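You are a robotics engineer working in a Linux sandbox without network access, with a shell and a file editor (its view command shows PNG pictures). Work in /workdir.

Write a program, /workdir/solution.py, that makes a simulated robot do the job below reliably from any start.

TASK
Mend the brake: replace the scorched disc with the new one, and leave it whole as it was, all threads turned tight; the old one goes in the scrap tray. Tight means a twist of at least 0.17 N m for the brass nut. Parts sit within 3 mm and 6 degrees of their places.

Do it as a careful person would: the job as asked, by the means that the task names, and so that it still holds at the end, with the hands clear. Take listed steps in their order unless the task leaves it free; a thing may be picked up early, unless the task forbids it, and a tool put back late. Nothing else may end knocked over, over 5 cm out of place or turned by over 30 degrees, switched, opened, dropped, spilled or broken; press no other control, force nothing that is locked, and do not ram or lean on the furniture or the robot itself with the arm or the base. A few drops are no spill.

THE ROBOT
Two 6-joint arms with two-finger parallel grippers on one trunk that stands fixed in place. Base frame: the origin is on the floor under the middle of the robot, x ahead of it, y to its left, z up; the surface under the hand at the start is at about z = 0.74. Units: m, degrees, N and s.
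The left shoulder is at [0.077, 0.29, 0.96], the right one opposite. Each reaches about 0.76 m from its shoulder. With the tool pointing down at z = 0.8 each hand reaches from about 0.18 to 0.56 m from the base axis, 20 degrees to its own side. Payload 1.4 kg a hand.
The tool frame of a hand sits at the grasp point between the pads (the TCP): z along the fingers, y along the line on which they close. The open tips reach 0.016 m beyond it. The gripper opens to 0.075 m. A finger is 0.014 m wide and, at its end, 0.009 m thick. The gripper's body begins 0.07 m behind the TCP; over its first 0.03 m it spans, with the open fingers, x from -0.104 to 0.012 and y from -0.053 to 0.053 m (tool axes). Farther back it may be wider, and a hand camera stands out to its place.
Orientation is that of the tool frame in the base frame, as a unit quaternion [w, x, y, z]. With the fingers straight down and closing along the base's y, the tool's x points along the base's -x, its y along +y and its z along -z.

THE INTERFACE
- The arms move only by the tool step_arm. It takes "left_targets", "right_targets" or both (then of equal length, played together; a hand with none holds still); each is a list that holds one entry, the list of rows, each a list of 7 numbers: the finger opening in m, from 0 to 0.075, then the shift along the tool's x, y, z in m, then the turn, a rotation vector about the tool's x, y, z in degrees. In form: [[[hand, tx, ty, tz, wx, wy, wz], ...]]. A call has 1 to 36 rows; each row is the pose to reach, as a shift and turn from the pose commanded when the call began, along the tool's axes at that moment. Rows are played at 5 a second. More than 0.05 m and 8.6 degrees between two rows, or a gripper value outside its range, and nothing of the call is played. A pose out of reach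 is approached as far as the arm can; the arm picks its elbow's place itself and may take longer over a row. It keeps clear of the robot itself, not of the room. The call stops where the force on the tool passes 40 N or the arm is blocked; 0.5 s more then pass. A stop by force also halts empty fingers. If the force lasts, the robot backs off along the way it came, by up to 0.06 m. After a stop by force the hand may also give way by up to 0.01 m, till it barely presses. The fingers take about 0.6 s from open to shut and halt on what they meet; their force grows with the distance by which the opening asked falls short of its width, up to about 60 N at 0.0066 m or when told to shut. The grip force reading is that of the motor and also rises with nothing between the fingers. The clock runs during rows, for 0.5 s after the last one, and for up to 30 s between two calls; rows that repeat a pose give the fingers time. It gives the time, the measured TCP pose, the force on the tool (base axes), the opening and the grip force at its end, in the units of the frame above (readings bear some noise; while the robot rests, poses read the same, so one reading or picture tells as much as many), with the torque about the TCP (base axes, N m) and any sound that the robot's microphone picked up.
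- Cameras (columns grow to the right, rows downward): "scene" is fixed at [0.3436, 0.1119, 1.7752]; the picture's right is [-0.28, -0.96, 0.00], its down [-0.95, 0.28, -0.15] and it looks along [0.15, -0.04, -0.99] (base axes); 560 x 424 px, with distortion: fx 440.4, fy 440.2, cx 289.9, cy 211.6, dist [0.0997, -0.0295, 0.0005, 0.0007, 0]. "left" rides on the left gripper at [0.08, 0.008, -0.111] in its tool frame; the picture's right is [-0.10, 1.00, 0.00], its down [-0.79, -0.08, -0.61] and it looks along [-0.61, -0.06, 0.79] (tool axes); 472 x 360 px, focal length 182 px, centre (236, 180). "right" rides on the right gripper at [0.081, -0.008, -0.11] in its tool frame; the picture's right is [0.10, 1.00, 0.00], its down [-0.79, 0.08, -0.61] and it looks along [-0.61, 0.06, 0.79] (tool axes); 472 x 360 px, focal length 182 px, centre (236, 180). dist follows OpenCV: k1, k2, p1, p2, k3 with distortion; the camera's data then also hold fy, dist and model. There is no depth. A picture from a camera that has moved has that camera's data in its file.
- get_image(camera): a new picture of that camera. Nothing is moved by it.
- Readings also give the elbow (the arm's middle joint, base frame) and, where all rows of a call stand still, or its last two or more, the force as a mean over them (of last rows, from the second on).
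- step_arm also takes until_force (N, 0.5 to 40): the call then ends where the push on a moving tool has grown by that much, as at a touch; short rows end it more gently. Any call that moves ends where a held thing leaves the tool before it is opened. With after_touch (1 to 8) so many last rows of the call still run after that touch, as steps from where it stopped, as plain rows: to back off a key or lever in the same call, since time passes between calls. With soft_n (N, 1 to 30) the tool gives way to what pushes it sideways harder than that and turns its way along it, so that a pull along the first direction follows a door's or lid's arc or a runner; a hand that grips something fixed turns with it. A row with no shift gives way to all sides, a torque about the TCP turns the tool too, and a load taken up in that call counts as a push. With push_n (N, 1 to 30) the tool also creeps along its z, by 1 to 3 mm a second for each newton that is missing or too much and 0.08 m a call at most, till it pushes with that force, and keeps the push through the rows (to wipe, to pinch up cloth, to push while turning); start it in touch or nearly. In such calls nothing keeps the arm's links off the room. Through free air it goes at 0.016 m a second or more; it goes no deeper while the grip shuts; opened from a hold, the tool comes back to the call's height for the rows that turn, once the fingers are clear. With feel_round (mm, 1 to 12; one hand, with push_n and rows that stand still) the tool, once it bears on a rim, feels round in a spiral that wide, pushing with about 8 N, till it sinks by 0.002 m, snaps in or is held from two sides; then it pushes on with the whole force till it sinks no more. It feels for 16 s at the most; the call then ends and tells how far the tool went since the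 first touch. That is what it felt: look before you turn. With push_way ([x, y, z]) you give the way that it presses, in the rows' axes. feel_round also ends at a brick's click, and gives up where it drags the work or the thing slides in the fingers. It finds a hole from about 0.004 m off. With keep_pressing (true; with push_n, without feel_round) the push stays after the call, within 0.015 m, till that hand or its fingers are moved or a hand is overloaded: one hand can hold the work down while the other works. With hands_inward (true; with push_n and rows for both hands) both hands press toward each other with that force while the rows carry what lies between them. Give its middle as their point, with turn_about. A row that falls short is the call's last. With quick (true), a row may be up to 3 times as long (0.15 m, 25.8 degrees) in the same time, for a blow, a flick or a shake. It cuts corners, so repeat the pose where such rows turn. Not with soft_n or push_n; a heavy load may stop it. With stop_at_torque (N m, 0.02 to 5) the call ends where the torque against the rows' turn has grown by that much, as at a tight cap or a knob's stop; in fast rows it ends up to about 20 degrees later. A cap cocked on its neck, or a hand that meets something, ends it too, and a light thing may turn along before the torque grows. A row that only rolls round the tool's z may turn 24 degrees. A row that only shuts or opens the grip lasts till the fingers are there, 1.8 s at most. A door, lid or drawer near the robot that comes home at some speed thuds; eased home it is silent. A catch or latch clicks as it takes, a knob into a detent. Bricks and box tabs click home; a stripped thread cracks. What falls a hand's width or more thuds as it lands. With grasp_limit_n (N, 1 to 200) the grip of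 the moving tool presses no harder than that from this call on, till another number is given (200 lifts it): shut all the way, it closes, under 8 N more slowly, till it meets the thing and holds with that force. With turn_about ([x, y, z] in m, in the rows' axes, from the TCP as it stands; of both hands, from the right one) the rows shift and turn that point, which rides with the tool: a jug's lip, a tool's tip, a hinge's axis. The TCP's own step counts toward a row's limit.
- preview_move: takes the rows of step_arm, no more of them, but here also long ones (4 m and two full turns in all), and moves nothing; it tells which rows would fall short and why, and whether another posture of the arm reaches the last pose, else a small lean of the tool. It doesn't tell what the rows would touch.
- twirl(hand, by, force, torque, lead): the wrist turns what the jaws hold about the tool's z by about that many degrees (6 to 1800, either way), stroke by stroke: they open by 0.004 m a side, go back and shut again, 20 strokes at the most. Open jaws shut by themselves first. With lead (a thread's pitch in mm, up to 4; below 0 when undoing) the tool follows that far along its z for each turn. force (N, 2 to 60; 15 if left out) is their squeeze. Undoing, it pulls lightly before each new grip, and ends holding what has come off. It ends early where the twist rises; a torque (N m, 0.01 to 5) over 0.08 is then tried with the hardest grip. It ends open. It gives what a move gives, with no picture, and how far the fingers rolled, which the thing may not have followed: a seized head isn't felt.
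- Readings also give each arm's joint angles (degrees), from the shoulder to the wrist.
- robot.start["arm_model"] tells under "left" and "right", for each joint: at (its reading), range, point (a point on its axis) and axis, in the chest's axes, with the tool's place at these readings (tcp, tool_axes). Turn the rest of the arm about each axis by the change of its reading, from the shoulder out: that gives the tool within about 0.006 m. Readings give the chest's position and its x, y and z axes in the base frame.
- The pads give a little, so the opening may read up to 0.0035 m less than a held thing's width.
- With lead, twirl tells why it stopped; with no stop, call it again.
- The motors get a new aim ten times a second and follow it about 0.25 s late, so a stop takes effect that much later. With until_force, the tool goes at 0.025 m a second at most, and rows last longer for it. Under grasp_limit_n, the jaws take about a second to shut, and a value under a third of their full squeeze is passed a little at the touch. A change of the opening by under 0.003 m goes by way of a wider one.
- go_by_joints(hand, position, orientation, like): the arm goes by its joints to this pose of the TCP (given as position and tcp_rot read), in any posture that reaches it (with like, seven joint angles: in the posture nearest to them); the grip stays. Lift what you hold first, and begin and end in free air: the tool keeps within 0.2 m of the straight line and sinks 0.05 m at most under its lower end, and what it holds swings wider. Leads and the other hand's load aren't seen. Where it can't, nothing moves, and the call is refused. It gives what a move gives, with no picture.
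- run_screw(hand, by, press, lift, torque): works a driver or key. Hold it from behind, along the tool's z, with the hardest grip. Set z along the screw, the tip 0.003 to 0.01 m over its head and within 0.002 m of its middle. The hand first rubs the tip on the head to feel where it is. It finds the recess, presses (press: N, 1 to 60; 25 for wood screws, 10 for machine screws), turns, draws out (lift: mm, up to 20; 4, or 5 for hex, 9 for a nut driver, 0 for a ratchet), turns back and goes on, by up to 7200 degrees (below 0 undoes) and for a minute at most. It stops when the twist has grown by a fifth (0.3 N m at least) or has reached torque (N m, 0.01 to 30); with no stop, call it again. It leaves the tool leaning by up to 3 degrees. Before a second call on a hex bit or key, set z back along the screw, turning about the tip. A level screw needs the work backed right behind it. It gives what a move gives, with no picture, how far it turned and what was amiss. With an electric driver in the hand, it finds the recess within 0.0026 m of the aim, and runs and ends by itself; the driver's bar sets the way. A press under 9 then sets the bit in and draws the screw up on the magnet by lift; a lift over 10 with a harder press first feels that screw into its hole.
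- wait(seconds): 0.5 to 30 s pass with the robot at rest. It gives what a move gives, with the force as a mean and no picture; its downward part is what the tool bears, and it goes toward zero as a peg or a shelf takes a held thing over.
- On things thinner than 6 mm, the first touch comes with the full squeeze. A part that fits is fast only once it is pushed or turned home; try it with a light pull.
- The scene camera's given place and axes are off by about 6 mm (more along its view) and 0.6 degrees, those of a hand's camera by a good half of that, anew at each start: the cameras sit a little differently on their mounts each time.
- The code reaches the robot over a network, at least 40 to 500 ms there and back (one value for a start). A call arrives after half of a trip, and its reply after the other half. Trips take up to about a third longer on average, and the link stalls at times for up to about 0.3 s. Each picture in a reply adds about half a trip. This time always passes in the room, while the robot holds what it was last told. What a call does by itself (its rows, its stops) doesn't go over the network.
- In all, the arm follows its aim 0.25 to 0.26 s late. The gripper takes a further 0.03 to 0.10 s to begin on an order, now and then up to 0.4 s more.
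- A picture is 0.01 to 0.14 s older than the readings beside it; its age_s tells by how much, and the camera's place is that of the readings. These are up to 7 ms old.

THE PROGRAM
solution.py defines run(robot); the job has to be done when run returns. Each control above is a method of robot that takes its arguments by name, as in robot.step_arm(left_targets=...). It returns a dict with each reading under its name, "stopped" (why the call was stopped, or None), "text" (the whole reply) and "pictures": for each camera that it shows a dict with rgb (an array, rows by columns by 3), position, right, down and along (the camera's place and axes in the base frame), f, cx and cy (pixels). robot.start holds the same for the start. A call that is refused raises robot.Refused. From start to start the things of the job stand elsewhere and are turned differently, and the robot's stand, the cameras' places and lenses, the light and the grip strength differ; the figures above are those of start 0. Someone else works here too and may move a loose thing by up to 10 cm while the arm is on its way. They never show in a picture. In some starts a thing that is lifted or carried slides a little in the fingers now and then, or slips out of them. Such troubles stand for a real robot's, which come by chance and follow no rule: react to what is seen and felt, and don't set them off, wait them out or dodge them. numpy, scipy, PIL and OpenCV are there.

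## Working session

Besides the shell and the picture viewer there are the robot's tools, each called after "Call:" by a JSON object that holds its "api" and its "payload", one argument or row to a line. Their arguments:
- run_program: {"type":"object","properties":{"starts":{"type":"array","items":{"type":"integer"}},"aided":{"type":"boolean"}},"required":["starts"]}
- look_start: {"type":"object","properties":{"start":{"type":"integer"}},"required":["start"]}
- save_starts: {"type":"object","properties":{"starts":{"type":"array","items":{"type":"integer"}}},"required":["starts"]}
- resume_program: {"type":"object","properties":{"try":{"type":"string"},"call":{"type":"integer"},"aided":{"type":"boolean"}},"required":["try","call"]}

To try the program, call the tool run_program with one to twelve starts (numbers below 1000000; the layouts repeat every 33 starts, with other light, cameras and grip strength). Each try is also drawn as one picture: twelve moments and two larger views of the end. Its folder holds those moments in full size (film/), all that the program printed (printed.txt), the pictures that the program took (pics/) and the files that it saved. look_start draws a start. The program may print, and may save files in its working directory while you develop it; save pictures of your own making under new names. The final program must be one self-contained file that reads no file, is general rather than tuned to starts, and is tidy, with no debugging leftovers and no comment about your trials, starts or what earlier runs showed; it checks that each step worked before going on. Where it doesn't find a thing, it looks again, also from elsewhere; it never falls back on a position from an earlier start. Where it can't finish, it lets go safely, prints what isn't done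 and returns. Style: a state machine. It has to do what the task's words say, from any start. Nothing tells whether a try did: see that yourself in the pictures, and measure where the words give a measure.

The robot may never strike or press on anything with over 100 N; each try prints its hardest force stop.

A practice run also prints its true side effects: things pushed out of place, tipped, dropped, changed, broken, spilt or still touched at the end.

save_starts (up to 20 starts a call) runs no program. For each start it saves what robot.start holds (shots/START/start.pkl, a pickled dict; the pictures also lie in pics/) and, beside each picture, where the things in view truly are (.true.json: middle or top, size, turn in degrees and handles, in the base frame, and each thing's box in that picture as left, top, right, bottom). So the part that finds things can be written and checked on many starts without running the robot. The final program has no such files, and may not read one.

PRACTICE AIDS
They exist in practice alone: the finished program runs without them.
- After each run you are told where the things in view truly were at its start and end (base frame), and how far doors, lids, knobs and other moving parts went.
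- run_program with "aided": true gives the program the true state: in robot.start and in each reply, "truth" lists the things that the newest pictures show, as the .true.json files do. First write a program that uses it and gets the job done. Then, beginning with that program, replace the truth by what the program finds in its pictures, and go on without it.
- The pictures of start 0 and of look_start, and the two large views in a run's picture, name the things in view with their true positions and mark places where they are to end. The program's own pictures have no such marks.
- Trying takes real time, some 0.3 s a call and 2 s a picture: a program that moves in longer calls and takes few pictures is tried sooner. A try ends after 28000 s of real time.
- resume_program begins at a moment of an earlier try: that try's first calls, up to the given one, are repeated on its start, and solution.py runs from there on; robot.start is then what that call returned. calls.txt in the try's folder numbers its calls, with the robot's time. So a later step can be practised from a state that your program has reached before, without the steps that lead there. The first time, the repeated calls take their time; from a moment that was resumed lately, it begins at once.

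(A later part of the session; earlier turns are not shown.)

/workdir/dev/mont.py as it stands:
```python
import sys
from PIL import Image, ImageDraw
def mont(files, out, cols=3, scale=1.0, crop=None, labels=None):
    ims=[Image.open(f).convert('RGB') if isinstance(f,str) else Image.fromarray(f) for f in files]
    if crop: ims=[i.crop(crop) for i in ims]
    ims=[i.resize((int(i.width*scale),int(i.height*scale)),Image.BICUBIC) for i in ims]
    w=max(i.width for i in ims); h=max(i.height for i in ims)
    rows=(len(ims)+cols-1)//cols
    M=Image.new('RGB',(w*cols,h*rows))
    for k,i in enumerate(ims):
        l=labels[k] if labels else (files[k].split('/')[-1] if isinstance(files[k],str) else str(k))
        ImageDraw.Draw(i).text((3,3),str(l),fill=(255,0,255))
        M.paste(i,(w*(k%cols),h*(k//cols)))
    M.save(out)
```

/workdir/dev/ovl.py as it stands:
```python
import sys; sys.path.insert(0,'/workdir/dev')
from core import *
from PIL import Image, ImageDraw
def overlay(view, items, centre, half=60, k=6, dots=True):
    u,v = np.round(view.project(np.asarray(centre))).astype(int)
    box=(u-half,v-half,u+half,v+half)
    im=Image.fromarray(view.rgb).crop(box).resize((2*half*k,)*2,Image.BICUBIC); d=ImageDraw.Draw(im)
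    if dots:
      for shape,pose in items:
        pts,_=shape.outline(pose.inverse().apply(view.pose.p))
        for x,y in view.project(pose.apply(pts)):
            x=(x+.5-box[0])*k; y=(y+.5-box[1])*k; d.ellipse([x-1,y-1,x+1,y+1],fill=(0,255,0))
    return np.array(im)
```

```bash
cd /workdir && cat src/e_bench.py src/f_hand.py
```

```text
class Bench:
    """What is known of the things on the bench, and the looking that keeps it true."""

    GOOD, FAIR = 0.43, 0.33

    def __init__(self):
        def disc(name, paint, fitted):
            return Part(name, DISC, paint, 0.028, 0.009, 60, width=0.056, grip_at=0.0017, squeeze=40,
                        seat=UP * 0.03, entry=0.009, fitted=fitted)

        self.brake = Thing("brake", BODY, "any", 0.048, 0.071, 120)
        self.tray = Thing("scrap tray", TRAY, "yellow", 0.06, 0.028, 90)
        self.old_disc, self.new_disc = disc("scorched disc", "any", True), disc("new disc", "green", False)
        self.collar = Part("collar", COLLAR, "red", 0.013, 0.01, 0, width=0.026, grip_at=0.0025, squeeze=50,
                           seat=UP * 0.039, entry=0.01)
        self.plate = Part("end plate", PLATE, "any", 0.047, 0.018, 120, width=0.04, grip_at=0.008, squeeze=55,
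                          seat=UP * 0.039, entry=0.014)
        self.nuts = [Part("nut", NUT, "yellow", 0.012, 0.026, 0, width=0.024, grip_at=0.0135, squeeze=35,
                          seat=stud + UP * 0.045, entry=0.008) for stud in STUDS[::-1]]
        self.parts = [self.old_disc, self.new_disc, self.collar, self.plate, *self.nuts]
        self.things = [self.brake, self.tray, *self.parts]
        self.brake.astray = self.tray.astray = self.new_disc.astray = True
        self.bare = np.zeros(GRID.shape[:2], bool)

    def shape(self, thing):
        if thing is not self.brake:
            return thing.shape
        return sum((part.shape.shifted(part.seat + UP * part.rise) for part in self.parts if part.fitted), BODY)

    def top(self, thing):
        return max(solid[4] for solid in self.shape(thing).solids)

    def seat(self, part, rise=0.0):
        return self.brake.pose.apply(part.seat + UP * rise)

    def place(self, part):
        return self.seat(part, part.rise) if part.fitted else part.pose.p

    def others(self, thing):
        """The other things known to stand on the table."""
        loose = [part for part in self.parts if not (part.fitted or part.held)]
        return [other for other in (self.brake, self.tray, *loose) if not other.astray and other is not thing]

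    def scrapped(self):
        disc = self.old_disc
        return not (disc.fitted or disc.held or disc.astray) and apart(disc.pose.p, self.tray.pose.p) < 0.04

    def spots(self, view, thing):
        """Places in the view where the thing may stand, apart from those that other things take."""
        return [spot for spot in view.spots(thing.paint, 0.85 * thing.radius, 0.8 * self.top(thing))
                if all(apart(spot, other.pose.p) > 0.8 * other.radius + 0.4 * thing.radius
                       for other in self.others(thing))]

    def see(self, view, thing, doubt=4.0):
        """Measure a thing near its last place, or else wherever the view shows it; False if it doesn't."""
        shape, spread = self.shape(thing), [doubt, doubt, 1.2, 0.5, 0.5, 0.75 * doubt if thing.symmetry else 0.01]
        last, top = thing.pose.p, self.top(thing)
        if abs(last[2] - TABLE) < 0.004:
            last = at_height(last, (last[2] + TABLE) / 2)
        turns = [0] if thing is self.brake else thing.turns()
        quality, pose = view.best_fit(shape, [thing.resting(last, turned) for turned in turns], spread, top)
        if quality < self.GOOD:
            places = [last] + [at_height(spot, last[2]) for spot in self.spots(view, thing)
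                               if apart(spot, last) < 0.15][:2]
            guesses = [thing.resting(place, turned) for place in places for turned in thing.turns()]
            rough = view.best_fit(shape, guesses, [10, 10, 1.2, 0.5, 0.5, 8 if thing.symmetry else 0.01], top)[1]
            second = view.best_fit(shape, [standing(at_height(rough.p, last[2]), rough.yaw(),
                                                    LYING_TILT * thing.lying)], spread, top)
            if second[0] > quality + 0.04:
                quality, pose = second
        if quality > self.FAIR:
            thing.pose = pose
        return quality > self.FAIR

    def discover(self, views, thing):
        """Look for a thing anywhere on the table, and take its place from the view that shows it best."""
        best, shape = self.GOOD, self.shape(thing)
        for view in views:
            for spot in self.spots(view, thing):
                quality, pose = self.rough_fit(view, thing, spot)
                quality *= min(1.0, 0.3 + view.shows(view.project(pose.apply(shape.points))).mean())
                if quality > best:
                    best, thing.astray = quality, False
                    thing.pose = standing(view.slid(pose.p, TABLE - pose.p[2], self.top(thing) / 2), pose.yaw())
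        return best > self.GOOD

    def rough_fit(self, view, thing, spot):
        """Fit a thing that stands somewhere near the spot, with little trust in the camera's pose."""
        shape, top, spread = self.shape(thing), self.top(thing), [8, 8, 8, 2.5, 2.5, 8 if thing.symmetry else 0.01]
        ahead = 0.15 * thing.radius * heading(bearing(spot - view.pose.p))
        guesses = [standing(view.slid(spot + way * ahead, lift, top / 2), turned)
                   for way, lift in ((-1, 0), (0, -0.012), (1, 0)) for turned in thing.turns()]
        quality, pose = view.best_fit(shape, guesses, spread, top)
        if quality > 0.15:
            guesses = [standing(view.slid(pose.p, TABLE + lift - pose.p[2], top / 2), pose.yaw())
                       for lift in (-0.02, -0.01, 0, 0.01)]
            pose = view.best_fit(shape, [pose] + guesses, spread, top)[1]
        return view.best_fit(shape, [pose], spread, top)

    def sits(self, view, part, rises):
        """How well the view shows a part over its seat at one of these heights, that height, and its tilt."""
        slack = (0.4, 0.01) if part in self.nuts else (1.0, 2.5)
        guesses = [self.brake.pose @ Pose(part.seat + UP * rise) for rise in rises]
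        quality, pose = view.best_fit(part.shape, guesses, [slack[0], slack[0], 2, slack[1], slack[1], 0.01], 0)
        pose = self.brake.pose.inverse() @ pose
        return quality, pose.p[2] - part.seat[2], pose.tilt()

    def note_bare_table(self, view, near=None):
        """Enter what the view shows in the map of the bare table, all of it or just round a point."""
        table, known = view.from_above(TABLE, view.paints()["table"])
        if near is not None:
            known *= np.linalg.norm(GRID - at_height(near, 0), axis=2) < 0.07
        self.bare = np.where(known > 0.99, table > 0.5, self.bare)

    def room(self, part):
        """For each cell, how much room there is to spare for setting the part down there."""
        bare = cv2.medianBlur(np.uint8(self.bare), 5)
        room = cv2.distanceTransform(np.pad(bare, 1), cv2.DIST_L2, 5)[1:-1, 1:-1] * CELL - 0.012
        for other in self.others(part):
            clearance = other.radius + (0.03 if other is self.brake else 0.014)
            room = np.minimum(room, np.linalg.norm(GRID - at_height(other.pose.p, 0), axis=2) - clearance)
        return room - part.radius

    def free_spot(self, part, near, arms):
        """The bare place nearest to the given one that these arms reach with ease."""
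        room = self.room(part)
        cost = np.linalg.norm(GRID - at_height(near, 0), axis=2) + 10.0 * (room < 0) + 4 * np.maximum(0.018 - room, 0)
        for arm in arms:
            radius = np.linalg.norm(GRID - at_height(arm.points[0], 0), axis=2)
            cost += 10.0 * ((radius < 0.29) | (radius > 0.555)) + np.maximum(radius - 0.5, 0)
        if cost.min() > 0.4:
            raise Trouble(f"there is no free place for the {part.name}")
        return at_height(GRID.reshape(-1, 3)[cost.argmin()], TABLE)

    def hand_is_clear(self, arm, tool, part):
        """Whether the open hand, with its camera, touches nothing else when it stands round the part."""
        corners = np.array(list(itertools.product((-1, 1), repeat=3)))
        bulk = tool.apply(np.vstack([arm.mount.p + [0.005, 0, -0.008] + 0.014 * corners,
                                     [[x, y, -0.07] for x in (-0.104, -0.046, 0.012) for y in (-0.053, 0, 0.053)]]))
        points = np.vstack([bulk, tool.apply(np.vstack(finger_outlines(part.opening)))])
        for other in self.others(part):
            under = apart(tool.apply(FINGERTIP), other.pose.p) < other.radius
            inside = np.linalg.norm(points[:, :2] - other.pose.p[:2], axis=1) < 1.1 * other.radius + 0.004
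            if not under and np.any(points[inside, 2] < TABLE + self.top(other) + 0.005):
                return False
        return bulk[:, 2].min() > TABLE + 0.006


# ---------------------------------------------------------------- handling

WORK_PITCHES, STEEP_PITCHES = (24, 28, 32, 36), (40, 44, 48)


class Hand(Arm):
    """An arm at work on the bench: it looks at things, and takes, carries, sets down and fits the parts."""

    CLEAR = TABLE + 0.085
    VIEWS = ((0.085, 0, 16), (0.045, 0, 16), (0.03, -50, 18), (0.03, -90, 14), (0.03, 0, 30), (0.03, 50, 18),
             (0.03, 90, 14))

    def __init__(self, link, side, bench):
        super().__init__(link, side)
        self.bench, self.load, self.resting = bench, None, False

    def raised(self, pose):
        """The pose, lifted till the hand and its load pass over everything on the bench."""
        lows = [pose.apply(FINGERTIP)[2] - 0.005, pose.apply(self.mount.p)[2] - 0.02]
        if self.load:
            lows.append((pose @ self.load.held).p[2])
        return self.drawn_in(pose.shifted(UP * max(0.0, self.CLEAR - min(lows))), 0.02, 32)

    def drawn_in(self, pose, most, elbow):
        """The pose, drawn toward the shoulder as far as the arm's reach asks."""
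        poses = (pose.shifted(-back * heading(self.azimuth(pose.p))) for back in np.linspace(0, most, 30))
        return next((pose for pose in poses if self.reaches(pose, elbow)), pose)

    def go(self, goal, **options):
        """Travel to the goal, over the top of things unless it is close by."""
        here, self.resting = self.tool(), False
        if apart(here.p, goal.p) < 0.012 and abs(self.facing(goal) - self.facing(here)) < 10:
            self.move(goal, pace=0.01, **options)
        else:
            self.move(*[self.raised(here)] * 2, *[self.raised(goal)] * 2, goal, **options)

    def withdraw(self):
        self.move(self.raised(self.tool()), pace=0.012)

    def rest(self):
        if not self.resting:
            way = 0 if self.side == "left" else -35
            self.go(pinch(at_height(self.points[0] + 0.2 * heading(way), 0.965), way, 0))
            self.resting = True

    def viewpoint(self, point, swing=0.0, pitch=16.0):
        return self.drawn_in(pinch(point, self.azimuth(point) + swing, pitch), 0.3, 45)

    def calibrate_on(self, thing):
        """Look at a thing from several sides and fit the arm's errors."""
        bench, sightings, miss, pose = self.bench, [], np.inf, thing.pose
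        shape, top, spread = bench.shape(thing), bench.top(thing), [5, 5, 4, 1.5, 1.5, 3]
        thing.astray, self.offsets, self.sag = True, np.zeros(6), 0.0
        for height, swing, pitch in self.VIEWS:
            viewpoint = self.raised(self.viewpoint(at_height(pose.p, TABLE + top + height), swing, pitch))
            if not self.reaches(viewpoint, 30):
                continue
            self.go(viewpoint, opening=0.075)
            view, guesses = self.look(), [pose]
            if not sightings:
                spots = [spot for spot in bench.spots(view, thing) if apart(spot, pose.p) < 0.13][:2]
                guesses = [bench.rough_fit(view, thing, spot)[1] for spot in [pose.p] + spots]
            quality, seen = view.best_fit(shape, [view.best_fit(shape, guesses, spread, top)[1]], spread, top)
            if quality > bench.GOOD:
                sightings.append((self.q, self.slack.copy(), seen.inverse() @ self.tool()))
                pose, miss = self.calibrate(sightings, seen)
            elif not sightings:
                break
        if len(sightings) < 4 or miss > 1.6:
            raise Trouble(f"the {self.side} hand does not get a steady sight of the {thing.name}")
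        thing.pose, thing.astray, self.calibrated = pose, False, True

    def watch(self, thing=None, needed=True):
        """Take a picture and measure the load and the thing in it; returns the view."""
        view = self.look()
        if self.load:
            self.measure_load(view)
        if thing and not self.bench.see(view, thing) and needed:
            thing.astray = True
            raise Trouble(f"the {thing.name} is not where it was")
        return view

    def measure_load(self, view):
        """Measure how the load sits in the fingers, also if it has slid, and leave it out of the view."""
        part, tool = self.load, self.tool()
        if abs(self.width() - part.width) > 0.006:
            raise Trouble(f"the {part.name} has left the fingers")
        pivot, keyed = tool.apply(FINGERTIP), 1.0 if part.symmetry else 0.01
        quality, pose = view.fit(part.shape, tool @ part.gripped, [1.5, 1.5, 0.6, 0.7, 0.7, 1.5 * keyed], pivot)
        guesses = [tool @ part.gripped.shifted(slide) for slide in (0 * UP, 0.005 * UP)]
        slid = view.best_fit(part.shape, guesses, [4, 4, 4, 5, 5, 5 * keyed], part.grip_at)
        if slid[0] > quality + 0.08:
            quality, pose = slid
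            part.gripped = tool.inverse() @ pose
        if quality > self.bench.FAIR:
            part.held = tool.inverse() @ pose
        view.cover_thing(part.shape, tool @ part.held)

    def locate(self, part):
        """Measure where a part is, on the brake or on the table."""
        self.watch(self.bench.brake if part.fitted else part)
        return self.bench.place(part)

    def stance(self, part, point, pitches, keyed=False, near=None):
        """The easiest yaw and pitch for standing round the part at the point, or None.

        Keyed, the hand faces the part in a way that lets the fingers pass between the brake's studs.
        """
        azimuth = self.azimuth(point)
        yaws = azimuth + np.arange(-70, 71, 10)
        if part.fitted:
            yaws = [self.work_yaw()]
        elif keyed and part.symmetry:
            yaws = azimuth + wrap(part.pose.yaw() + 60 - azimuth, part.symmetry) + part.symmetry * np.arange(-1, 2)
            yaws = yaws[np.abs(yaws - azimuth) < 75]
        yaws = sorted(yaws, key=lambda yaw: abs(yaw - (azimuth if near is None else near)))
        for pitch, yaw in itertools.product(pitches, yaws):
            tool = pinch(point + UP * part.grip_at, yaw, pitch)
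            if self.bench.hand_is_clear(self, tool, part) and self.reaches(tool, 40 if pitch < 46 else 28):
                return yaw, pitch
        return None

    def work_yaw(self):
        """The yaw at the brake in which one stud is straight behind the fingers."""
        brake = self.bench.brake.pose
        ahead = self.azimuth(brake.p) - 10
        return ahead + wrap(brake.yaw() + 60 - ahead, 120)

    def take(self, part, pitches, keyed=False):
        """Pick a part up from the table or off the brake."""
        point, stance = self.bench.place(part), None
        for attempt in range(5):
            stance = (stance and self.stance(part, point, stance[1:], keyed, stance[0])
                      or self.stance(part, point, pitches, keyed))
            if not stance:
                raise Trouble(f"the {part.name} cannot be taken where it is")
            hover = pinch(point + UP * (part.grip_at + 0.03), *stance)
            if attempt and norm(self.tool().step_to(hover) / [0.008, 0.008, 0.008, 8, 8, 8]) < 1:
                break
            self.go(hover, opening=part.opening)
            point = self.locate(part)
        else:
            raise Trouble(f"the {part.name} does not keep its place")
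        self.move(pinch(point + UP * (part.grip_at + 0.012), *stance), pace=0.008)
        if apart(point, self.locate(part)) > 0.01:
            raise Trouble(f"the {part.name} was moved")
        goal = pinch(self.bench.place(part) + UP * part.grip_at, *stance)
        self.move(goal, pace=0.005)
        self.trim(goal, 0.0012, 2)
        self.locate(part)
        self.grip_checked(part, part.squeeze)
        self.hold(part, standing(self.bench.place(part), (self.bench.brake if part.fitted else part).pose.yaw()))
        self.move(self.tool().shifted(UP * (part.entry + 0.004)), pace=0.003, free=False)
        self.withdraw()
        self.watch()

    def grip_checked(self, part, force):
        if abs(self.grip(0.0, force) + 0.001 - part.width) > 0.004:
            raise Trouble(f"the fingers did not close on the {part.name}")

    def hold(self, part, pose):
        """Note that the part, which stood at this pose, is now the hand's load."""
        held = self.tool().inverse() @ pose
        part.gripped = part.held = Pose(held.p * [1, 0, 1], held.r)
        self.load, part.fitted, part.tight = part, False, False

    def let_go(self):
        """Open the fingers a little round the load, which stays where it is."""
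        part = self.load
        part.pose = self.tool() @ part.held
        self.grip(min(part.opening, part.width + 0.012))
        self.load = part.held = part.gripped = None

    def set_down(self, point):
        """Stand the load at the point, over which the hand has to be, and see that it stays there."""
        part, yaw = self.load, self.facing(self.tool())
        self.move(part.tool_for(point + UP * 0.006, yaw), pace=0.008)
        self.trim(part.tool_for(point + UP * 0.006, yaw), 0.002, 1)
        self.move(part.tool_for(point - UP * 0.002, yaw), pace=0.003, free=False)
        self.let_go()
        part.pose = standing(at_height(part.pose.p, point[2]), part.pose.yaw())
        self.move(self.tool().shifted(UP * 0.035), pace=0.008, opening=self.opening)
        self.grip(part.opening)
        self.watch(part)

    def carry_over(self, point, height):
        part = self.load
        pitch = 180 - part.held.inverse().tilt()
        stance = self.stance(part, point, [pitch])
        if not stance:
            raise Trouble(f"the {part.name} cannot be set down there")
        self.go(part.tool_for(point + UP * height, stance[0]))

    def park(self, near, hands):
        """Set the load down on bare table near a point, within easy reach of these hands."""
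        for _ in range(3):
            spot = self.bench.free_spot(self.load, near, hands)
            self.carry_over(spot, 0.04)
            self.bench.note_bare_table(self.watch(), spot)
            if apart(self.bench.free_spot(self.load, spot, hands), spot) < 0.008:
                return self.set_down(spot)
        raise Trouble(f"the table is not bare where the {self.load.name} was to go")

    def put_in_tray(self):
        tray = self.bench.tray
        for _ in range(3):
            aim = tray.pose.p
            self.carry_over(aim + UP * TRAY_FLOOR, 0.055)
            self.watch(tray)
            if apart(aim, tray.pose.p) < 0.008:
                return self.set_down(tray.pose.p + UP * TRAY_FLOOR)
        raise Trouble("the scrap tray does not keep its place")

    def over_seat(self, rise, yaw=None, offset=0.0):
        """The tool pose that has the load at that height over its seat; without a yaw, keyed to the brake."""
        part, bench = self.load, self.bench
        if yaw is None:
            yaw = self.work_yaw()
            if part.symmetry:
                yaw += wrap(bench.brake.pose.yaw() + part.held.inverse().yaw() - yaw, part.symmetry)
        return part.tool_for(bench.seat(part, rise) + offset, yaw)

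    def load_rise(self):
        return (self.tool() @ self.load.held).p[2] - self.bench.seat(self.load)[2]

    def approach_seat(self, yaw=None):
        """Bring the load over its seat, well above the studs."""
        for _ in range(4):
            goal = self.over_seat(self.load.entry + 0.02, yaw)
            self.go(goal)
            self.watch(self.bench.brake)
            if apart(goal.p, self.over_seat(self.load.entry + 0.02, yaw).p) < 0.005:
                return self.trim(self.over_seat(self.load.entry + 0.02, yaw), 0.0015, 2)
        raise Trouble("the brake does not keep its place")

    def aim_at_seat(self, yaw=None, offset=0.0):
        """Hold the load just over its guide, by eye."""
        rise = self.load.entry + 0.003
        self.move(self.over_seat(rise, yaw, offset), pace=0.006)
        self.watch(self.bench.brake, needed=False)
        self.trim(self.over_seat(rise, yaw, offset), 0.0007)

    def insert(self):
        """Slip the load onto its guide: set it on lightly, wriggle, and try a little aside if it doesn't sink."""
        part = self.load
        self.approach_seat()
        ring_of = [0.0012 * heading(angle) for angle in (0, 120, 240, 60, 180, 300)]
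        for offset in [0 * UP, 0 * UP] + ring_of + [2 * offset for offset in ring_of]:
            self.aim_at_seat(offset=offset)
            goal = self.over_seat(part.entry - 0.004, offset=offset)
            self.move(goal, pace=0.002, free=False)
            if self.load_rise() > part.entry - 0.003:
                axis = self.bench.seat(part)
                twists = [goal.nudged(np.r_[0, 0, 0, UP * angle], axis) for angle in (2, 4, 1, -2, -4, -2, 0)]
                self.follow(twists, force=-UP * 1.5)
            if self.load_rise() < part.entry - 0.003:
                return
        raise Trouble(f"the {part.name} does not go on")

    def press_home(self, forces):
        """Push the load down to its seat with rising force, and ease off; returns whether it clicked."""
        goal = self.tool().shifted(-UP * self.load_rise())
        for force in forces:
            self.move(goal, pace=0.002, force=-UP * force)
            clicked = "click" in self.link.text
            if clicked:
                break
        self.ease()
        return clicked

    def ease(self):
        """Take the force off the tool."""
        self.follow([self.tool()], settle=2, free=False)
```

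```bash
cd /workdir && cat src/g_nuts.py src/h_job.py dev/log.py dev/build.sh dev/seg.sh
```

```text
class Spanner:
    """Turns one nut with a hand's fingers, stroke by stroke, in the widest swing that the arm has there."""

    RUN_GRIP, HARD_GRIP, SEAT_TORQUE, TIGHT_TORQUE = 25, 200, 0.1, 0.24

    def __init__(self, hand, nut):
        self.hand, self.nut, self.bench = hand, nut, hand.bench
        point = self.bench.seat(nut, nut.grip_at)
        azimuth, sweeps = hand.azimuth(point), []
        for pitch in range(12, 40, 4):
            halves = [len(list(itertools.takewhile(
                lambda swing: hand.reaches(pinch(point, azimuth + way * swing, pitch)), range(5, 105, 5)))) * 5
                for way in (-1, 1)]
            sweeps.append((sum(halves) - 3 * pitch if sum(halves) > 40 else -np.inf, pitch, *halves))
        score, self.pitch, below, above = max(sweeps)
        if score == -np.inf:
            raise Trouble("a nut is out of reach")
        self.low, self.high = azimuth - below, azimuth + above
        self.brisk = hand.radius(point) < 0.5

    def point(self):
        """Where the fingertips go: round the nut's head, and over the plate's boss."""
        return self.bench.seat(self.nut, max(BOSS_TOP + 0.0025 - self.nut.seat[2], self.nut.rise + 0.0125))

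    def swing(self, last, step, start=None, climb=0.0, hump=0.0, **options):
        """Swing round the nut to that yaw, in steps of so many degrees; returns whether a twist stopped it."""
        first, start = self.hand.facing(self.hand.tool()), self.point() if start is None else start
        shares = np.linspace(0, 1, int(np.ceil(max(abs(last - first) / step, 1))) + 1)[1:]
        heights = climb * shares + hump * np.minimum(1, 2 * np.sin(np.pi * shares))
        poses = [pinch(start + UP * height, first + share * (last - first), self.pitch)
                 for share, height in zip(shares, heights)]
        return self.hand.follow(poses, **options, **({"quick": True} if step > 8 else {}))

    def stand_round(self, yaw):
        """Bring the open fingers round the nut at that yaw, and measure how high the nut stands."""
        hand, nut = self.hand, self.nut
        if norm(hand.tool().apply(FINGERTIP) - self.point()) < 0.012:
            self.swing(yaw, 14 if self.brisk else 7, hump=0.008, opening=nut.opening)
        else:
            for _ in range(3):
                point = self.point()
                hand.go(pinch(point + UP * 0.025, yaw, self.pitch), opening=nut.opening)
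                hand.watch(self.bench.brake)
                if apart(point, self.point()) < 0.006:
                    break
            hand.move(pinch(self.point(), yaw, self.pitch), pace=0.008)
        quality, rise, _ = self.bench.sits(hand.watch(self.bench.brake), nut, [nut.rise])
        if quality > self.bench.FAIR and abs(rise - nut.rise) > 0.0015:
            nut.rise = float(np.clip((rise + nut.rise) / 2, 1e-4, nut.entry))
        if hand.trim(pinch(self.point(), yaw, self.pitch), 0.002) > 0.005:
            raise Trouble("the fingers do not come round the nut")

    def stroke(self, last, step, press=0.0, **options):
        """Turn the gripped nut to that yaw and count its rise; returns whether a twist stopped it."""
        hand, nut = self.hand, self.nut
        first, force = hand.facing(hand.tool()), -UP * press if press else None
        if press:
            hand.follow([pinch(self.point(), first, self.pitch)], settle=1, force=force)
        stopped = self.swing(last, step, climb=(last - first) / 360 * THREAD_PITCH, settle=1, free=False, force=force,
                             **options)
        if hand.width() < nut.width - 0.005:
            raise Trouble("the fingers lost the nut")
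        nut.rise = max(1e-4, nut.rise + (hand.facing(hand.tool()) - first) / 360 * THREAD_PITCH)
        if press and not stopped:
            hand.ease()
        return stopped

    def comes_off(self):
        """Pull lightly at the gripped nut: True if it follows, else the hand is back where it was."""
        hand, start = self.hand, self.hand.tool()
        for pull in (0.007, 0.011, 0.015, 0.019):
            hand.move(start.shifted(UP * pull), free=False, settle=2)
            if hand.tool().p[2] > start.p[2] + 0.007:
                return True
            if hand.reading("wrist_force")[2] < -6 and hand.tool().p[2] < start.p[2] + 0.004:
                break
        hand.move(start, free=False, settle=1)
        return False

    def leave(self):
        self.hand.grip(self.nut.opening)
        self.hand.withdraw()

    def undo(self):
        """Unscrew the nut till it is the hand's load."""
        hand, nut = self.hand, self.nut
        for count in range(int(2 * 360 * THREAD_LENGTH / THREAD_PITCH / (self.high - self.low))):
            self.stand_round(self.low)
            if nut.tight or (count % 5 == 4 and nut.rise < 0.002):
                hand.grip_checked(nut, self.HARD_GRIP)
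                self.stroke(self.low + 30, 5, press=12)
                nut.tight = False
            self.stroke(self.high, 14 if self.brisk else 7, opening=0.0, grasp_limit_n=self.RUN_GRIP)
            if nut.rise > THREAD_LENGTH - 0.0002:
                hand.grip(0.0, nut.squeeze)
                held = hand.tool().inverse() @ standing(self.bench.seat(nut, THREAD_LENGTH))
                if self.comes_off():
                    hand.hold(nut, hand.tool() @ held)
                    hand.withdraw()
                    hand.watch(self.bench.brake)
                    return
                nut.rise = min(nut.rise, THREAD_LENGTH)
        raise Trouble("a nut does not come off")

    def start(self):
        """Set the held nut on its stud and turn it till the thread has taken it."""
        hand, nut = self.hand, self.nut
        hand.approach_seat(self.high)
        for offset in [0 * UP] * 2 + [0.0015 * heading(angle) for angle in (0, 120, 240)]:
            hand.aim_at_seat(self.high, offset)
            hand.move(hand.over_seat(THREAD_LENGTH, self.high, offset), pace=0.002, force=-UP * 3)
            yaws = np.linspace(self.high, self.low, int((self.high - self.low) / 7) + 2)[1:]
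            hand.follow([hand.over_seat(THREAD_LENGTH, yaw, offset) for yaw in yaws], settle=1, force=-UP * 3)
            if hand.load_rise() < nut.entry + 0.001 and not self.comes_off():
                hand.let_go()
                nut.fitted, nut.rise = True, THREAD_LENGTH - (self.high - self.low) / 360 * THREAD_PITCH
                return
            hand.move(*[hand.over_seat(nut.entry + 0.012, yaw) for yaw in (self.low, self.high)])
        raise Trouble("a nut does not take the thread")

    def run_down(self):
        """Screw the nut down till it bears on the plate."""
        hand, nut, travel = self.hand, self.nut, (self.high - self.low) / 360 * THREAD_PITCH
        for _ in range(int(2 * THREAD_LENGTH / travel)):
            self.stand_round(self.high)
            near = nut.rise - travel < 0.0008
            hand.grip_checked(nut, 40 if near else self.RUN_GRIP)
            step = 14 if self.brisk and not near else 7
            if self.stroke(self.low, step, press=8 * near, stop_at_torque=self.SEAT_TORQUE) and nut.rise < 0.001:
                nut.rise = 0.0
                return self.leave()
        raise Trouble("a nut does not come down on the plate")

    def tighten(self):
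        """Turn the nut tight with the hardest grip, pressing the brake on the table meanwhile."""
        hand, nut, first = self.hand, self.nut, (self.low + self.high) / 2 + 15
        self.stand_round(first)
        hand.grip_checked(nut, self.HARD_GRIP)
        nut.tight = self.stroke(first - 24, 1.5, press=14, stop_at_torque=self.TIGHT_TORQUE)
        self.leave()
        if not nut.tight:
            raise Trouble("a nut did not come tight")
        nut.rise = 0.0


# ---------------------------------------------------------------- the job

class Job:
    """The state machine: each state is one step with one thing, and the bench tells which is due."""

    LOOKOUTS = ((0.37, 0.13, -5, 8), (0.34, 0.28, 5, 2), (0.27, 0.12, -20, -2), (0.33, 0.03, -35, 10))
    MOST_TRIES = 7

    def __init__(self, robot):
        self.link, self.bench = Link(robot), Bench()
        self.left, self.right = self.hands = [Hand(self.link, side, self.bench) for side in ("left", "right")]
        self.mapped, self.inspected, self.rounds = False, False, 0

    def due(self):
        """The states still to be gone through, in their order, each with its thing."""
        bench = self.bench
        states = [(self.calibrate, bench.brake, not self.left.calibrated), (self.map, bench.brake, not self.mapped)]
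        states += [(self.put_away, hand.load, True) for hand in self.hands if hand.load]
        states += [(self.search, thing, thing.astray) for thing in bench.things]
        if bench.old_disc.fitted:
            states += [(self.unscrew, nut, nut.fitted) for nut in bench.nuts]
            states += [(self.take_off, part, part.fitted) for part in (bench.plate, bench.collar)]
        states += [(self.scrap, bench.old_disc, not bench.scrapped())]
        states += [(self.fit, part, not part.fitted) for part in (bench.new_disc, bench.collar, bench.plate)]
        for nut in bench.nuts[::-1]:
            states += [(self.start, nut, not nut.fitted), (self.run_down, nut, nut.rise > 0.0005)]
        states += [(self.tighten, nut, not nut.tight) for nut in bench.nuts]
        states += [(self.inspect, bench.brake, not self.inspected)]
        return [(state, thing) for state, thing, due in states if due]

    def run(self):
        tries = Counter()
        while self.due():
            state, thing = self.due()[0]
            tries[state, thing] += 1
            if tries[state, thing] > self.MOST_TRIES:
                break
            self.attempt(state, thing)
        self.attempt(self.finish, self.bench.brake)
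        left = [f"{state.__name__.replace('_', ' ')}: {thing.name}" for state, thing in self.due()]
        print("Not done: " + "; ".join(left) if left else "The brake is mended.")

    def attempt(self, state, thing):
        try:
            state(thing)
        except (Trouble, self.link.robot.Refused) as trouble:
            print(f"{state.__name__}: {trouble}")
            for hand in self.hands:
                self.recover(hand)

    def recover(self, hand):
        """Get a hand clear of the work after a step that went wrong."""
        for _ in range(3):
            try:
                part = hand.load
                if part and abs(hand.width() - part.width) > 0.006:
                    hand.let_go()
                    part.astray = True
                if not hand.load and hand.opening == 0:
                    hand.grip(min(hand.width() + 0.012, 0.075))
                return hand.resting or hand.withdraw()
            except (Trouble, self.link.robot.Refused) as trouble:
                print(f"recover: {trouble}")

    def use(self, hand):
        """Give the bench to one hand."""
        (self.right if hand is self.left else self.left).rest()
        if hand is self.right and not hand.calibrated:
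            hand.calibrate_on(self.bench.tray)
        return hand

    def parking(self):
        return self.bench.brake.pose.p + [-0.03, 0.13, 0]

    def overviews(self):
        """Views of the table from the left hand, from one lookout after the other."""
        hand = self.use(self.left)
        self.rounds += 1
        for x, y, yaw, pitch in self.LOOKOUTS:
            aside = 0.0 if self.rounds < 3 else np.sin(2.4 * self.rounds)
            hand.go(hand.drawn_in(pinch(np.array([x, y + 0.03 * aside, 0.96]), yaw - 20 * aside, pitch), 0.1, 40),
                    opening=0.075)
            yield hand.look()

    def calibrate(self, brake):
        if not any(self.bench.discover([view], brake) for view in self.overviews()):
            raise Trouble("the brake is not in sight")
        self.left.calibrate_on(brake)

    def map(self, _):
        views = list(self.overviews())
        for view in views:
            self.bench.note_bare_table(view)
        for thing in self.bench.things:
            if thing.astray:
                self.bench.discover(views, thing)
        self.mapped = True

    def search(self, thing):
        for view in self.overviews():
            self.bench.note_bare_table(view)
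            if self.bench.discover([view], thing):
                return
        raise Trouble(f"the {thing.name} is not in sight")

    def put_away(self, part):
        hand = self.left if self.left.load is part else self.right
        hand.park(self.parking() if hand is self.left else hand.tool().p, [hand])

    def unscrew(self, nut):
        Spanner(self.use(self.left), nut).undo()
        self.left.park(self.parking(), [self.left])

    def take_off(self, part):
        self.use(self.left).take(part, WORK_PITCHES)
        self.left.park(self.parking(), [self.left])

    def pass_on(self, part, to):
        """Have whichever hand can take the part set it down within easy reach of the hand given."""
        for pitches, hand in itertools.product((WORK_PITCHES, STEEP_PITCHES), self.hands):
            if hand.stance(part, self.bench.place(part), pitches):
                self.use(hand).take(part, pitches)
                middle = (hand.points[0] + to.points[0]) / 2
                near = self.parking() if hand is to is self.left else middle + [0.36, 0, 0]
                return hand.park(near, {hand, to})
        raise Trouble(f"the {part.name} is out of reach")

    def scrap(self, disc):
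        floor = self.bench.tray.pose.p + UP * TRAY_FLOOR
        for hand in self.hands[:1] if disc.fitted else self.hands:
            pitches = [pitch for pitch in WORK_PITCHES
                       if hand.reaches(pinch(floor, hand.azimuth(floor), pitch), 45)]
            if hand.stance(disc, self.bench.place(disc), pitches):
                self.use(hand).take(disc, pitches)
                return hand.put_in_tray()
        self.pass_on(disc, min(self.hands, key=lambda hand: hand.radius(floor)))

    def fetch(self, part, pitches):
        """Have the left hand take a loose part in a way that suits its seat."""
        if not self.left.stance(part, part.pose.p, pitches, keyed=True):
            self.pass_on(part, self.left)
        self.use(self.left).take(part, pitches, keyed=True)

    def fit(self, part):
        hand, bench = self.left, self.bench
        self.fetch(part, WORK_PITCHES)
        hand.insert()
        clicked = hand.press_home((6, 10, 15, 20, 26) if part is bench.collar else (4,))
        hand.let_go()
        part.fitted, part.rise = True, 0.0
        hand.move(hand.tool().shifted(UP * 0.03), pace=0.008)
        quality, rise, tilt = bench.sits(hand.watch(bench.brake), part, (0, part.entry / 2, part.entry))
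        if quality < bench.FAIR or rise > 0.002 or tilt > 4:
            raise Trouble(f"the {part.name} is not on its seat")

    def start(self, nut):
        spanner = Spanner(self.left, nut)
        self.fetch(nut, [spanner.pitch])
        spanner.start()

    def run_down(self, nut):
        Spanner(self.use(self.left), nut).run_down()

    def tighten(self, nut):
        Spanner(self.use(self.left), nut).tighten()

    def inspect(self, brake):
        hand = self.use(self.left)
        hand.go(hand.viewpoint(brake.pose.p + UP * 0.11), opening=0.075)
        hand.watch(brake)
        self.inspected = True

    def finish(self, _):
        for hand in self.hands:
            hand.rest()


def run(robot):
    Job(robot).run()


import pickle, time, sys
np.set_printoptions(precision=4, suppress=True, linewidth=200)
LOG = []
_out = open('dev.txt', 'w')
BASE = [0]
def say(*a):
    print(BASE[0] + len(LOG) - 1, *a, file=_out, flush=True)
_call = Link.call
def short(t):
    return {'brass nut': 'N', 'brake body': 'B', 'end plate': 'P', 'new disc': 'D', 'scorched disc': 'O', 'scrap tray': 'T', 'retaining collar': 'C'}.get(t['name'], t['name']) + ' %d %d %d y%d' % (*np.round(np.array(t['centre']) * 1000), t.get('yaw') or 0) + (' t%d' % t['tilt'] if t.get('tilt') else '')
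TRUTH = {}
def _logged(self, name, **kw):
    if not LOG: LOG.append(('start', {}, self.robot.start))
    t = time.time(); o = _call(self, name, **kw); LOG.append((name, kw, o)); o['real'] = time.time() - t
    extra = [l for l in o['text'].split('\n') if l and not l.startswith(('left_', 'right_', 'chest', 'clock', 'left joints', 'right joints', 'taken'))]
    if extra: say('   >>', name, ' | '.join(extra)[:600])
    if name == 'get_image' and 'truth' in o:
        TRUTH['now'] = o
        s = [short(t) for t in o['truth'] if 'centre' in t and t['name'] in ('brass nut', 'brake body', 'end plate', 'new disc', 'scorched disc', 'scrap tray', 'retaining collar')]
        new = [x for x in s if x not in TRUTH.get('old', ())]
        if new: say('   truth', ' | '.join(new))
        TRUTH['old'] = (list(TRUTH.get('old', ())) + new)[-14:]
    return o
Link.call = _logged
def save(): pickle.dump(LOG, open('log.pkl', 'wb'))
def mm(step): return np.round(step * [1000, 1000, 1000, 1, 1, 1], 1)
def brief(pose): return 'None' if pose is None else '%.1f %.1f %.1f y%.1f t%.1f' % (*pose.p * 1000, pose.yaw(), pose.tilt())
def caller(k=2):
    names = []; f = sys._getframe(k)
    while f and len(names) < 2:
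        if f.f_code.co_name not in ('move', 'follow', 'swing', 'go', 'wrapped', 'watch'): names.append(f.f_code.co_name)
        f = f.f_back
    return '<'.join(names)
def show(tag, A, goal=None):
    o = A.link.readings; h = A.side; T = A.tool()
    say(tag, 't', o['clock'], h[0], np.round(T.p * 1000, 1), 'y%.0f' % A.facing(T), '' if goal is None else mm(goal.step_to(T)), 'F', o[h + '_wrist_force'], 'Mz', o[h + '_moment'][2], 'op', o[h + '_opening'], o.get(h + '_finger_force'), ('rise %.1f' % (A.load_rise() * 1000)) if A.load and apart(T.p, A.bench.seat(A.load)) < .02 else '')
def after(cls, name):
    def deco(hook):
        f = getattr(cls, name)
        def wrapped(self, *a, **k):
            r = f(self, *a, **k); hook(self, r, *a, **k); return r
        wrapped.__name__ = name; setattr(cls, name, wrapped)
    return deco
@after(Arm, 'follow')
def _(A, r, poses, **k): show(caller(3), A, poses[-1])
@after(Arm, 'grip')
def _(A, r, *a): show('grip<' + caller(3), A)
FITS = []
@after(View, 'best_fit')
def _(V, r, *a): FITS.append(r[0])
@after(Bench, 'see')
def _(B, r, view, thing, *a): say(' see', thing.name, 'ok' if r else 'FAILED', 'q', np.round(FITS, 2), brief(thing.pose)); FITS.clear()
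@after(Bench, 'discover')
def _(B, r, view, thing): say(' discover', thing.name, r, 'q %.2f' % max(FITS + [0]), brief(thing.pose)); FITS.clear()
@after(Bench, 'sits')
def _(B, r, view, part, *a): say(' sits', part.name, 'q %.2f rise %.1f tilt %.1f' % (r[0], r[1] * 1000, r[2]), 'count %.1f' % (part.rise * 1000)); FITS.clear()
@after(Hand, 'measure_load')
def _(A, r, view):
    p = A.load; P = A.tool() @ p.held
    say(' load', p.name, 'q', np.round(FITS, 2), brief(P), 'held-gripped', mm((A.tool() @ p.gripped).step_to(P))); FITS.clear()
@after(Arm, 'calibrate')
def _(A, r, s, *a): say(' cal', len(s), 'q', np.round(FITS, 2), 'miss %.2f' % r[1], brief(r[0]), 'off', np.round(A.offsets, 1), 'sag %.1f play %.2f' % (A.sag * 1000, A.play[0])); FITS.clear()
_attempt = Job.attempt
def attempt(self, state, thing):
    say('=====', state.__name__, thing.name, 'real %.0f' % (time.time() - T0)); checkpoint(self); _attempt(self, state, thing)
Job.attempt = attempt
T0 = time.time()
_print = print
def print(*a, **k):
    _print(*a, **k)
    if not k: say('!!!!!', *a)
class _Out(pickle.Pickler):
    def persistent_id(self, o):
        if isinstance(o, Link): return 'Link()'
        if isinstance(o, type) and globals().get(o.__name__) is o and o.__module__ == Link.__module__: return o.__name__
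        if isinstance(o, Shape) and any(o is globals()[n] for n in ('BODY', 'PLATE', 'NUT', 'COLLAR', 'DISC', 'TRAY')): return next(n for n in ('BODY', 'PLATE', 'NUT', 'COLLAR', 'DISC', 'TRAY') if o is globals()[n])
def checkpoint(job):
    n = BASE[0] + len(LOG) - 1
    if LOG:
        with open('ck_%d.pkl' % n, 'wb') as f: _Out(f).dump((job, {k: v for k, v in job.link.readings.items() if k != 'pictures'}, None))
def restore(robot, run, n):
    link = Link(robot)
    class In(pickle.Unpickler):
        def persistent_load(self, pid): return link if pid == 'Link()' else globals()[pid]
    job, link.readings, _ = In(open('/workdir/runs/%s/ck_%d.pkl' % (run, n), 'rb')).load()
    BASE[0] = n; LOG.append(('start', {}, robot.start))
    return job
def main(robot): Job(robot).run()
def run(robot):
    try: main(robot)
    finally: save()
#!/bin/sh
cd /workdir; cat src/*.py > dev/core.py; cat dev/core.py "$@" > solution.py; python3 -m py_compile solution.py; date
#!/bin/sh
# seg.sh run from to
awk -v a=$2 -v b=$3 '$1>=a && $1<=b' /workdir/runs/$1/dev.txt | sed 's/  */ /g; s/\[ /[/g; s/ \]/]/g; s/ t [0-9.]* l / /; s/held-gripped/hg/' | cut -c1-${4:-190}
```

```bash
cd /workdir && dev/build.sh dev/log.py && grep -h '!!!!!' runs/013_start*/dev.txt | cut -c1-140 | awk '{$1="";print}' | sort | uniq -c | sort -rn | head -30; dev/seg.sh 013_start6 98 116 170
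```

```text
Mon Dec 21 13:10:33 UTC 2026
      9  !!!!! start: a nut does not take the thread
      7  !!!!! search: the brake is not in sight
      7  !!!!! run_down: the fingers did not close on the nut
      6  !!!!! tighten: the fingers do not come round the nut
      3  !!!!! tighten: a nut did not come tight
      3  !!!!! recover: the left arm does not reach [0.541 0.131 0.86 ]
      2  !!!!! take_off: the table is not bare where the end plate was to go
      2  !!!!! start: the nut does not keep its place
      1  !!!!! unscrew: the fingers do not come round the nut
      1  !!!!! take_off: the left arm was stopped: stopped in row 6 (left hand): the held thing left the tool; the commanded pose is now the meas
      1  !!!!! take_off: the brake is not where it was
      1  !!!!! start: the left arm does not reach [0.592 0.194 0.827]
      1  !!!!! start: the left arm does not reach [0.543 0.131 0.83 ]
      1  !!!!! search: the end plate is not in sight
      1  !!!!! run_down: the left arm was stopped: out of reach
      1  !!!!! put_away: the table is not bare where the end plate was to go
      1  !!!!! put_away: the nut is not where it was
      1  !!!!! fit: the new disc cannot be taken where it is
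      1  !!!!! fit: the collar is not on its seat
      1  !!!!! The brake is mended.
      1  !!!!! Not done: tighten: nut; inspect: brake
      1  !!!!! Not done: start: nut; run down: nut; start: nut; run down: nut; start: nut; run down: nut; tighten: nut; tighten: nut; tighten: nu
      1  !!!!! Not done: search: brake; take off: collar; scrap: scorched disc; fit: new disc; fit: end plate; start: nut; run down: nut; start:
      1  !!!!! Not done: run down: nut; start: nut; run down: nut; start: nut; run down: nut; tighten: nut; tighten: nut; tighten: nut; inspect:
98 stand_round<undo [486.7 142.1 818.4] y-120 [-0.1 1.3 1.4 0.5 -0.1 -0.1] F [-6.4, 2.7, -0.1] Mz 0.09 op 0.0441 0.2 
99 truth N 485 143 799 y-48
99 see brake ok q [0.59] 504.1 103.9 740.4 y0.1 t0.7
99 sits nut q 0.67 rise 1.0 tilt 0.0 count 1.1
100 stroke<undo [484.9 136.1 818.6] y79 [0.4 1.3 1.1 0.5 0.3 -0.5] F [-6.7, 1.9, 0.0] Mz -0.07 op 0.0229 22.5 
101 stand_round<undo [487.3 141.6 816.6] y-121 [0.5 0.7 -0.3 0.4 -0.2 -0.2] F [-3.4, 1.8, 0.6] Mz 0.03 op 0.044 0.1 
102 truth D 618 -83 744 y139 | N 485 143 800 y152
102 see brake ok q [0.58] 504.1 104.0 740.4 y0.0 t0.6
102 sits nut q 0.69 rise 1.7 tilt 0.0 count 1.7
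103 stroke<undo [484.8 136.3 817.] y79 [0.3 1.6 -0.6 0.6 -0.2 -0.4] F [-5.3, 2.8, -0.4] Mz -0.04 op 0.0231 22.1 
104 stand_round<undo [487.6 142.5 817.5] y-120 [0.9 1.6 0.3 0.3 -0.3 0.2] F [-5.0, 2.2, 0.2] Mz 0.07 op 0.0439 0.1 
105 truth P 505 110 788 y-90 | N 485 143 801 y-8
105 see brake ok q [0.58] 504.2 104.1 740.6 y0.2 t0.5
105 sits nut q 0.70 rise 2.1 tilt 0.0 count 2.2
106 stroke<undo [484.5 135.5 817.7] y79 [-0. 0.7 -0.4 0.4 0.2 -0.5] F [-6.8, 1.6, 0.1] Mz -0.08 op 0.0229 22.7 
107 stand_round<undo [487.8 143.2 817.7] y-120 [1. 2.3 -0.3 0.3 -0. -0.] F [-6.7, 3.4, -0.3] Mz 0.06 op 0.0437 0.0 
108 truth N 544 110 798 y-90 | N 485 143 801 y-169
108 see brake ok q [0.58] 504.1 103.9 740.5 y0.2 t0.6
108 sits nut q 0.69 rise 2.8 tilt 0.0 count 2.8
109 trim<stand_round [486.9 141.7 816.] y-120 [0.1 0.9 -1.9 0. -0.1 -0.] F [5.1, -0.3, -0.2] Mz -0.01 op 0.0437 0.0 
110 stroke<undo [476.7 132.8 816.7] y79 [-7.8 -1.9 -1.8 -0.4 1.6 -1.] F [-6.3, 1.2, 0.2] Mz -0.09 op 0.0228 22.7 
111 stand_round<undo [486.1 141.2 818.5] y-120 [-0.7 0.4 0. 0.4 -0.1 -0.1] F [-6.0, 2.0, 0.5] Mz 0.04 op 0.0438 0.0 
112 truth P 504 114 788 y-75 | N 542 124 798 y-75 | N 477 142 802 y18 | B 504 114 767 y-75
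112 see brake ok q [0.24 0.57 0.57] 503.6 108.4 740.4 y15.2 t0.6
112 sits nut q 0.71 rise 3.2 tilt 0.0 count 3.3
113 trim<stand_round [481.7 139.9 816.5] y-120 [3.6 0.8 -1.9 0.1 -0.5 0.] F [5.9, -1.1, 0.2] Mz -0.03 op 0.0438 0.1 
114 trim<stand_round [480.3 140.1 816.7] y-120 [2.2 1. -1.7 0.2 -0.2 0.1] F [5.6, -1.1, 0.2] Mz -0.03 op 0.0438 0.1 
115 trim<stand_round [480. 140.1 816.7] y-120 [1.8 1. -1.7 0.3 -0.2 0.1] F [5.8, -1.2, 0.1] Mz -0.06 op 0.0438 0.2 
116 stroke<undo [475.5 134.6 816.8] y79 [-0.3 1.7 -2.1 0.5 -0.1 -0.5] F [-5.4, 2.3, 0.2] Mz -0.04 op 0.0228 21.8 
```

```bash
cd /workdir && cat dev/jt.py dev/replay.py
```

```text
from replay import *
run,a,b=sys.argv[1],int(sys.argv[2]),int(sys.argv[3]); L=log(run)
for i in range(a,b+1):
    n,kw,o=L[i]
    if n=='step_arm': r=kw['left_targets'][0]; print(i,len(r),np.round(np.array(r[-1])*[1e3,1e3,1e3,1e3,1,1,1],1),o['left_joint angles'],np.round(np.array(o['left_position'])*1000))
"""Views of a logged run with the calibration of its last checkpoint."""
import sys, pickle, glob; sys.path.insert(0,'/workdir/dev')
import core
from core import *
from ovl import overlay
from mont import mont
np.set_printoptions(precision=4, suppress=True, linewidth=200)
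class _In(pickle.Unpickler):
    def persistent_load(self, pid): return None if pid == 'Link()' else getattr(core, pid)
def ck(run, n=None):
    ns = sorted(int(f.split('ck_')[1][:-4]) for f in glob.glob(f'/workdir/runs/{run}/ck_*.pkl'))
    k = max(x for x in ns if n is None or x <= n)
    return _In(open(f'/workdir/runs/{run}/ck_{k}.pkl','rb')).load()[0]
_L = {}
def log(run):
    if run not in _L:
        if len(_L) > 2: _L.pop(next(iter(_L)))
        _L[run] = pickle.load(open(f'/workdir/runs/{run}/log.pkl','rb'))
    return _L[run]
def view(run, i):
    L = log(run); name, kw, o = L[i]; assert name == 'get_image', name
    side = kw['camera']; A = getattr(ck(run), side)
    class R: start = L[0][2]
    A.link = Link(R); A.link.readings = next(L[j][2] for j in range(i, -1, -1) if 'left_position' in L[j][2])
    A.q = A.read(); A.slack = np.zeros(6)
    v = View(o['pictures'][side], A.tool() @ A.mount, A.gain); v.cover_gripper(A.mount, A.width())
    v.rgb, v.truth, v.tool, v.i, v.arm = o['pictures'][side]['rgb'], o.get('truth'), A.tool(), i, A
    return v
def shots(run, a=0, b=10**9): return [i for i, e in enumerate(log(run)) if e[0] == 'get_image' and a <= i <= b]
def true(v, name): return [t for t in v.truth if t['name'] == name and 'centre' in t]
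```

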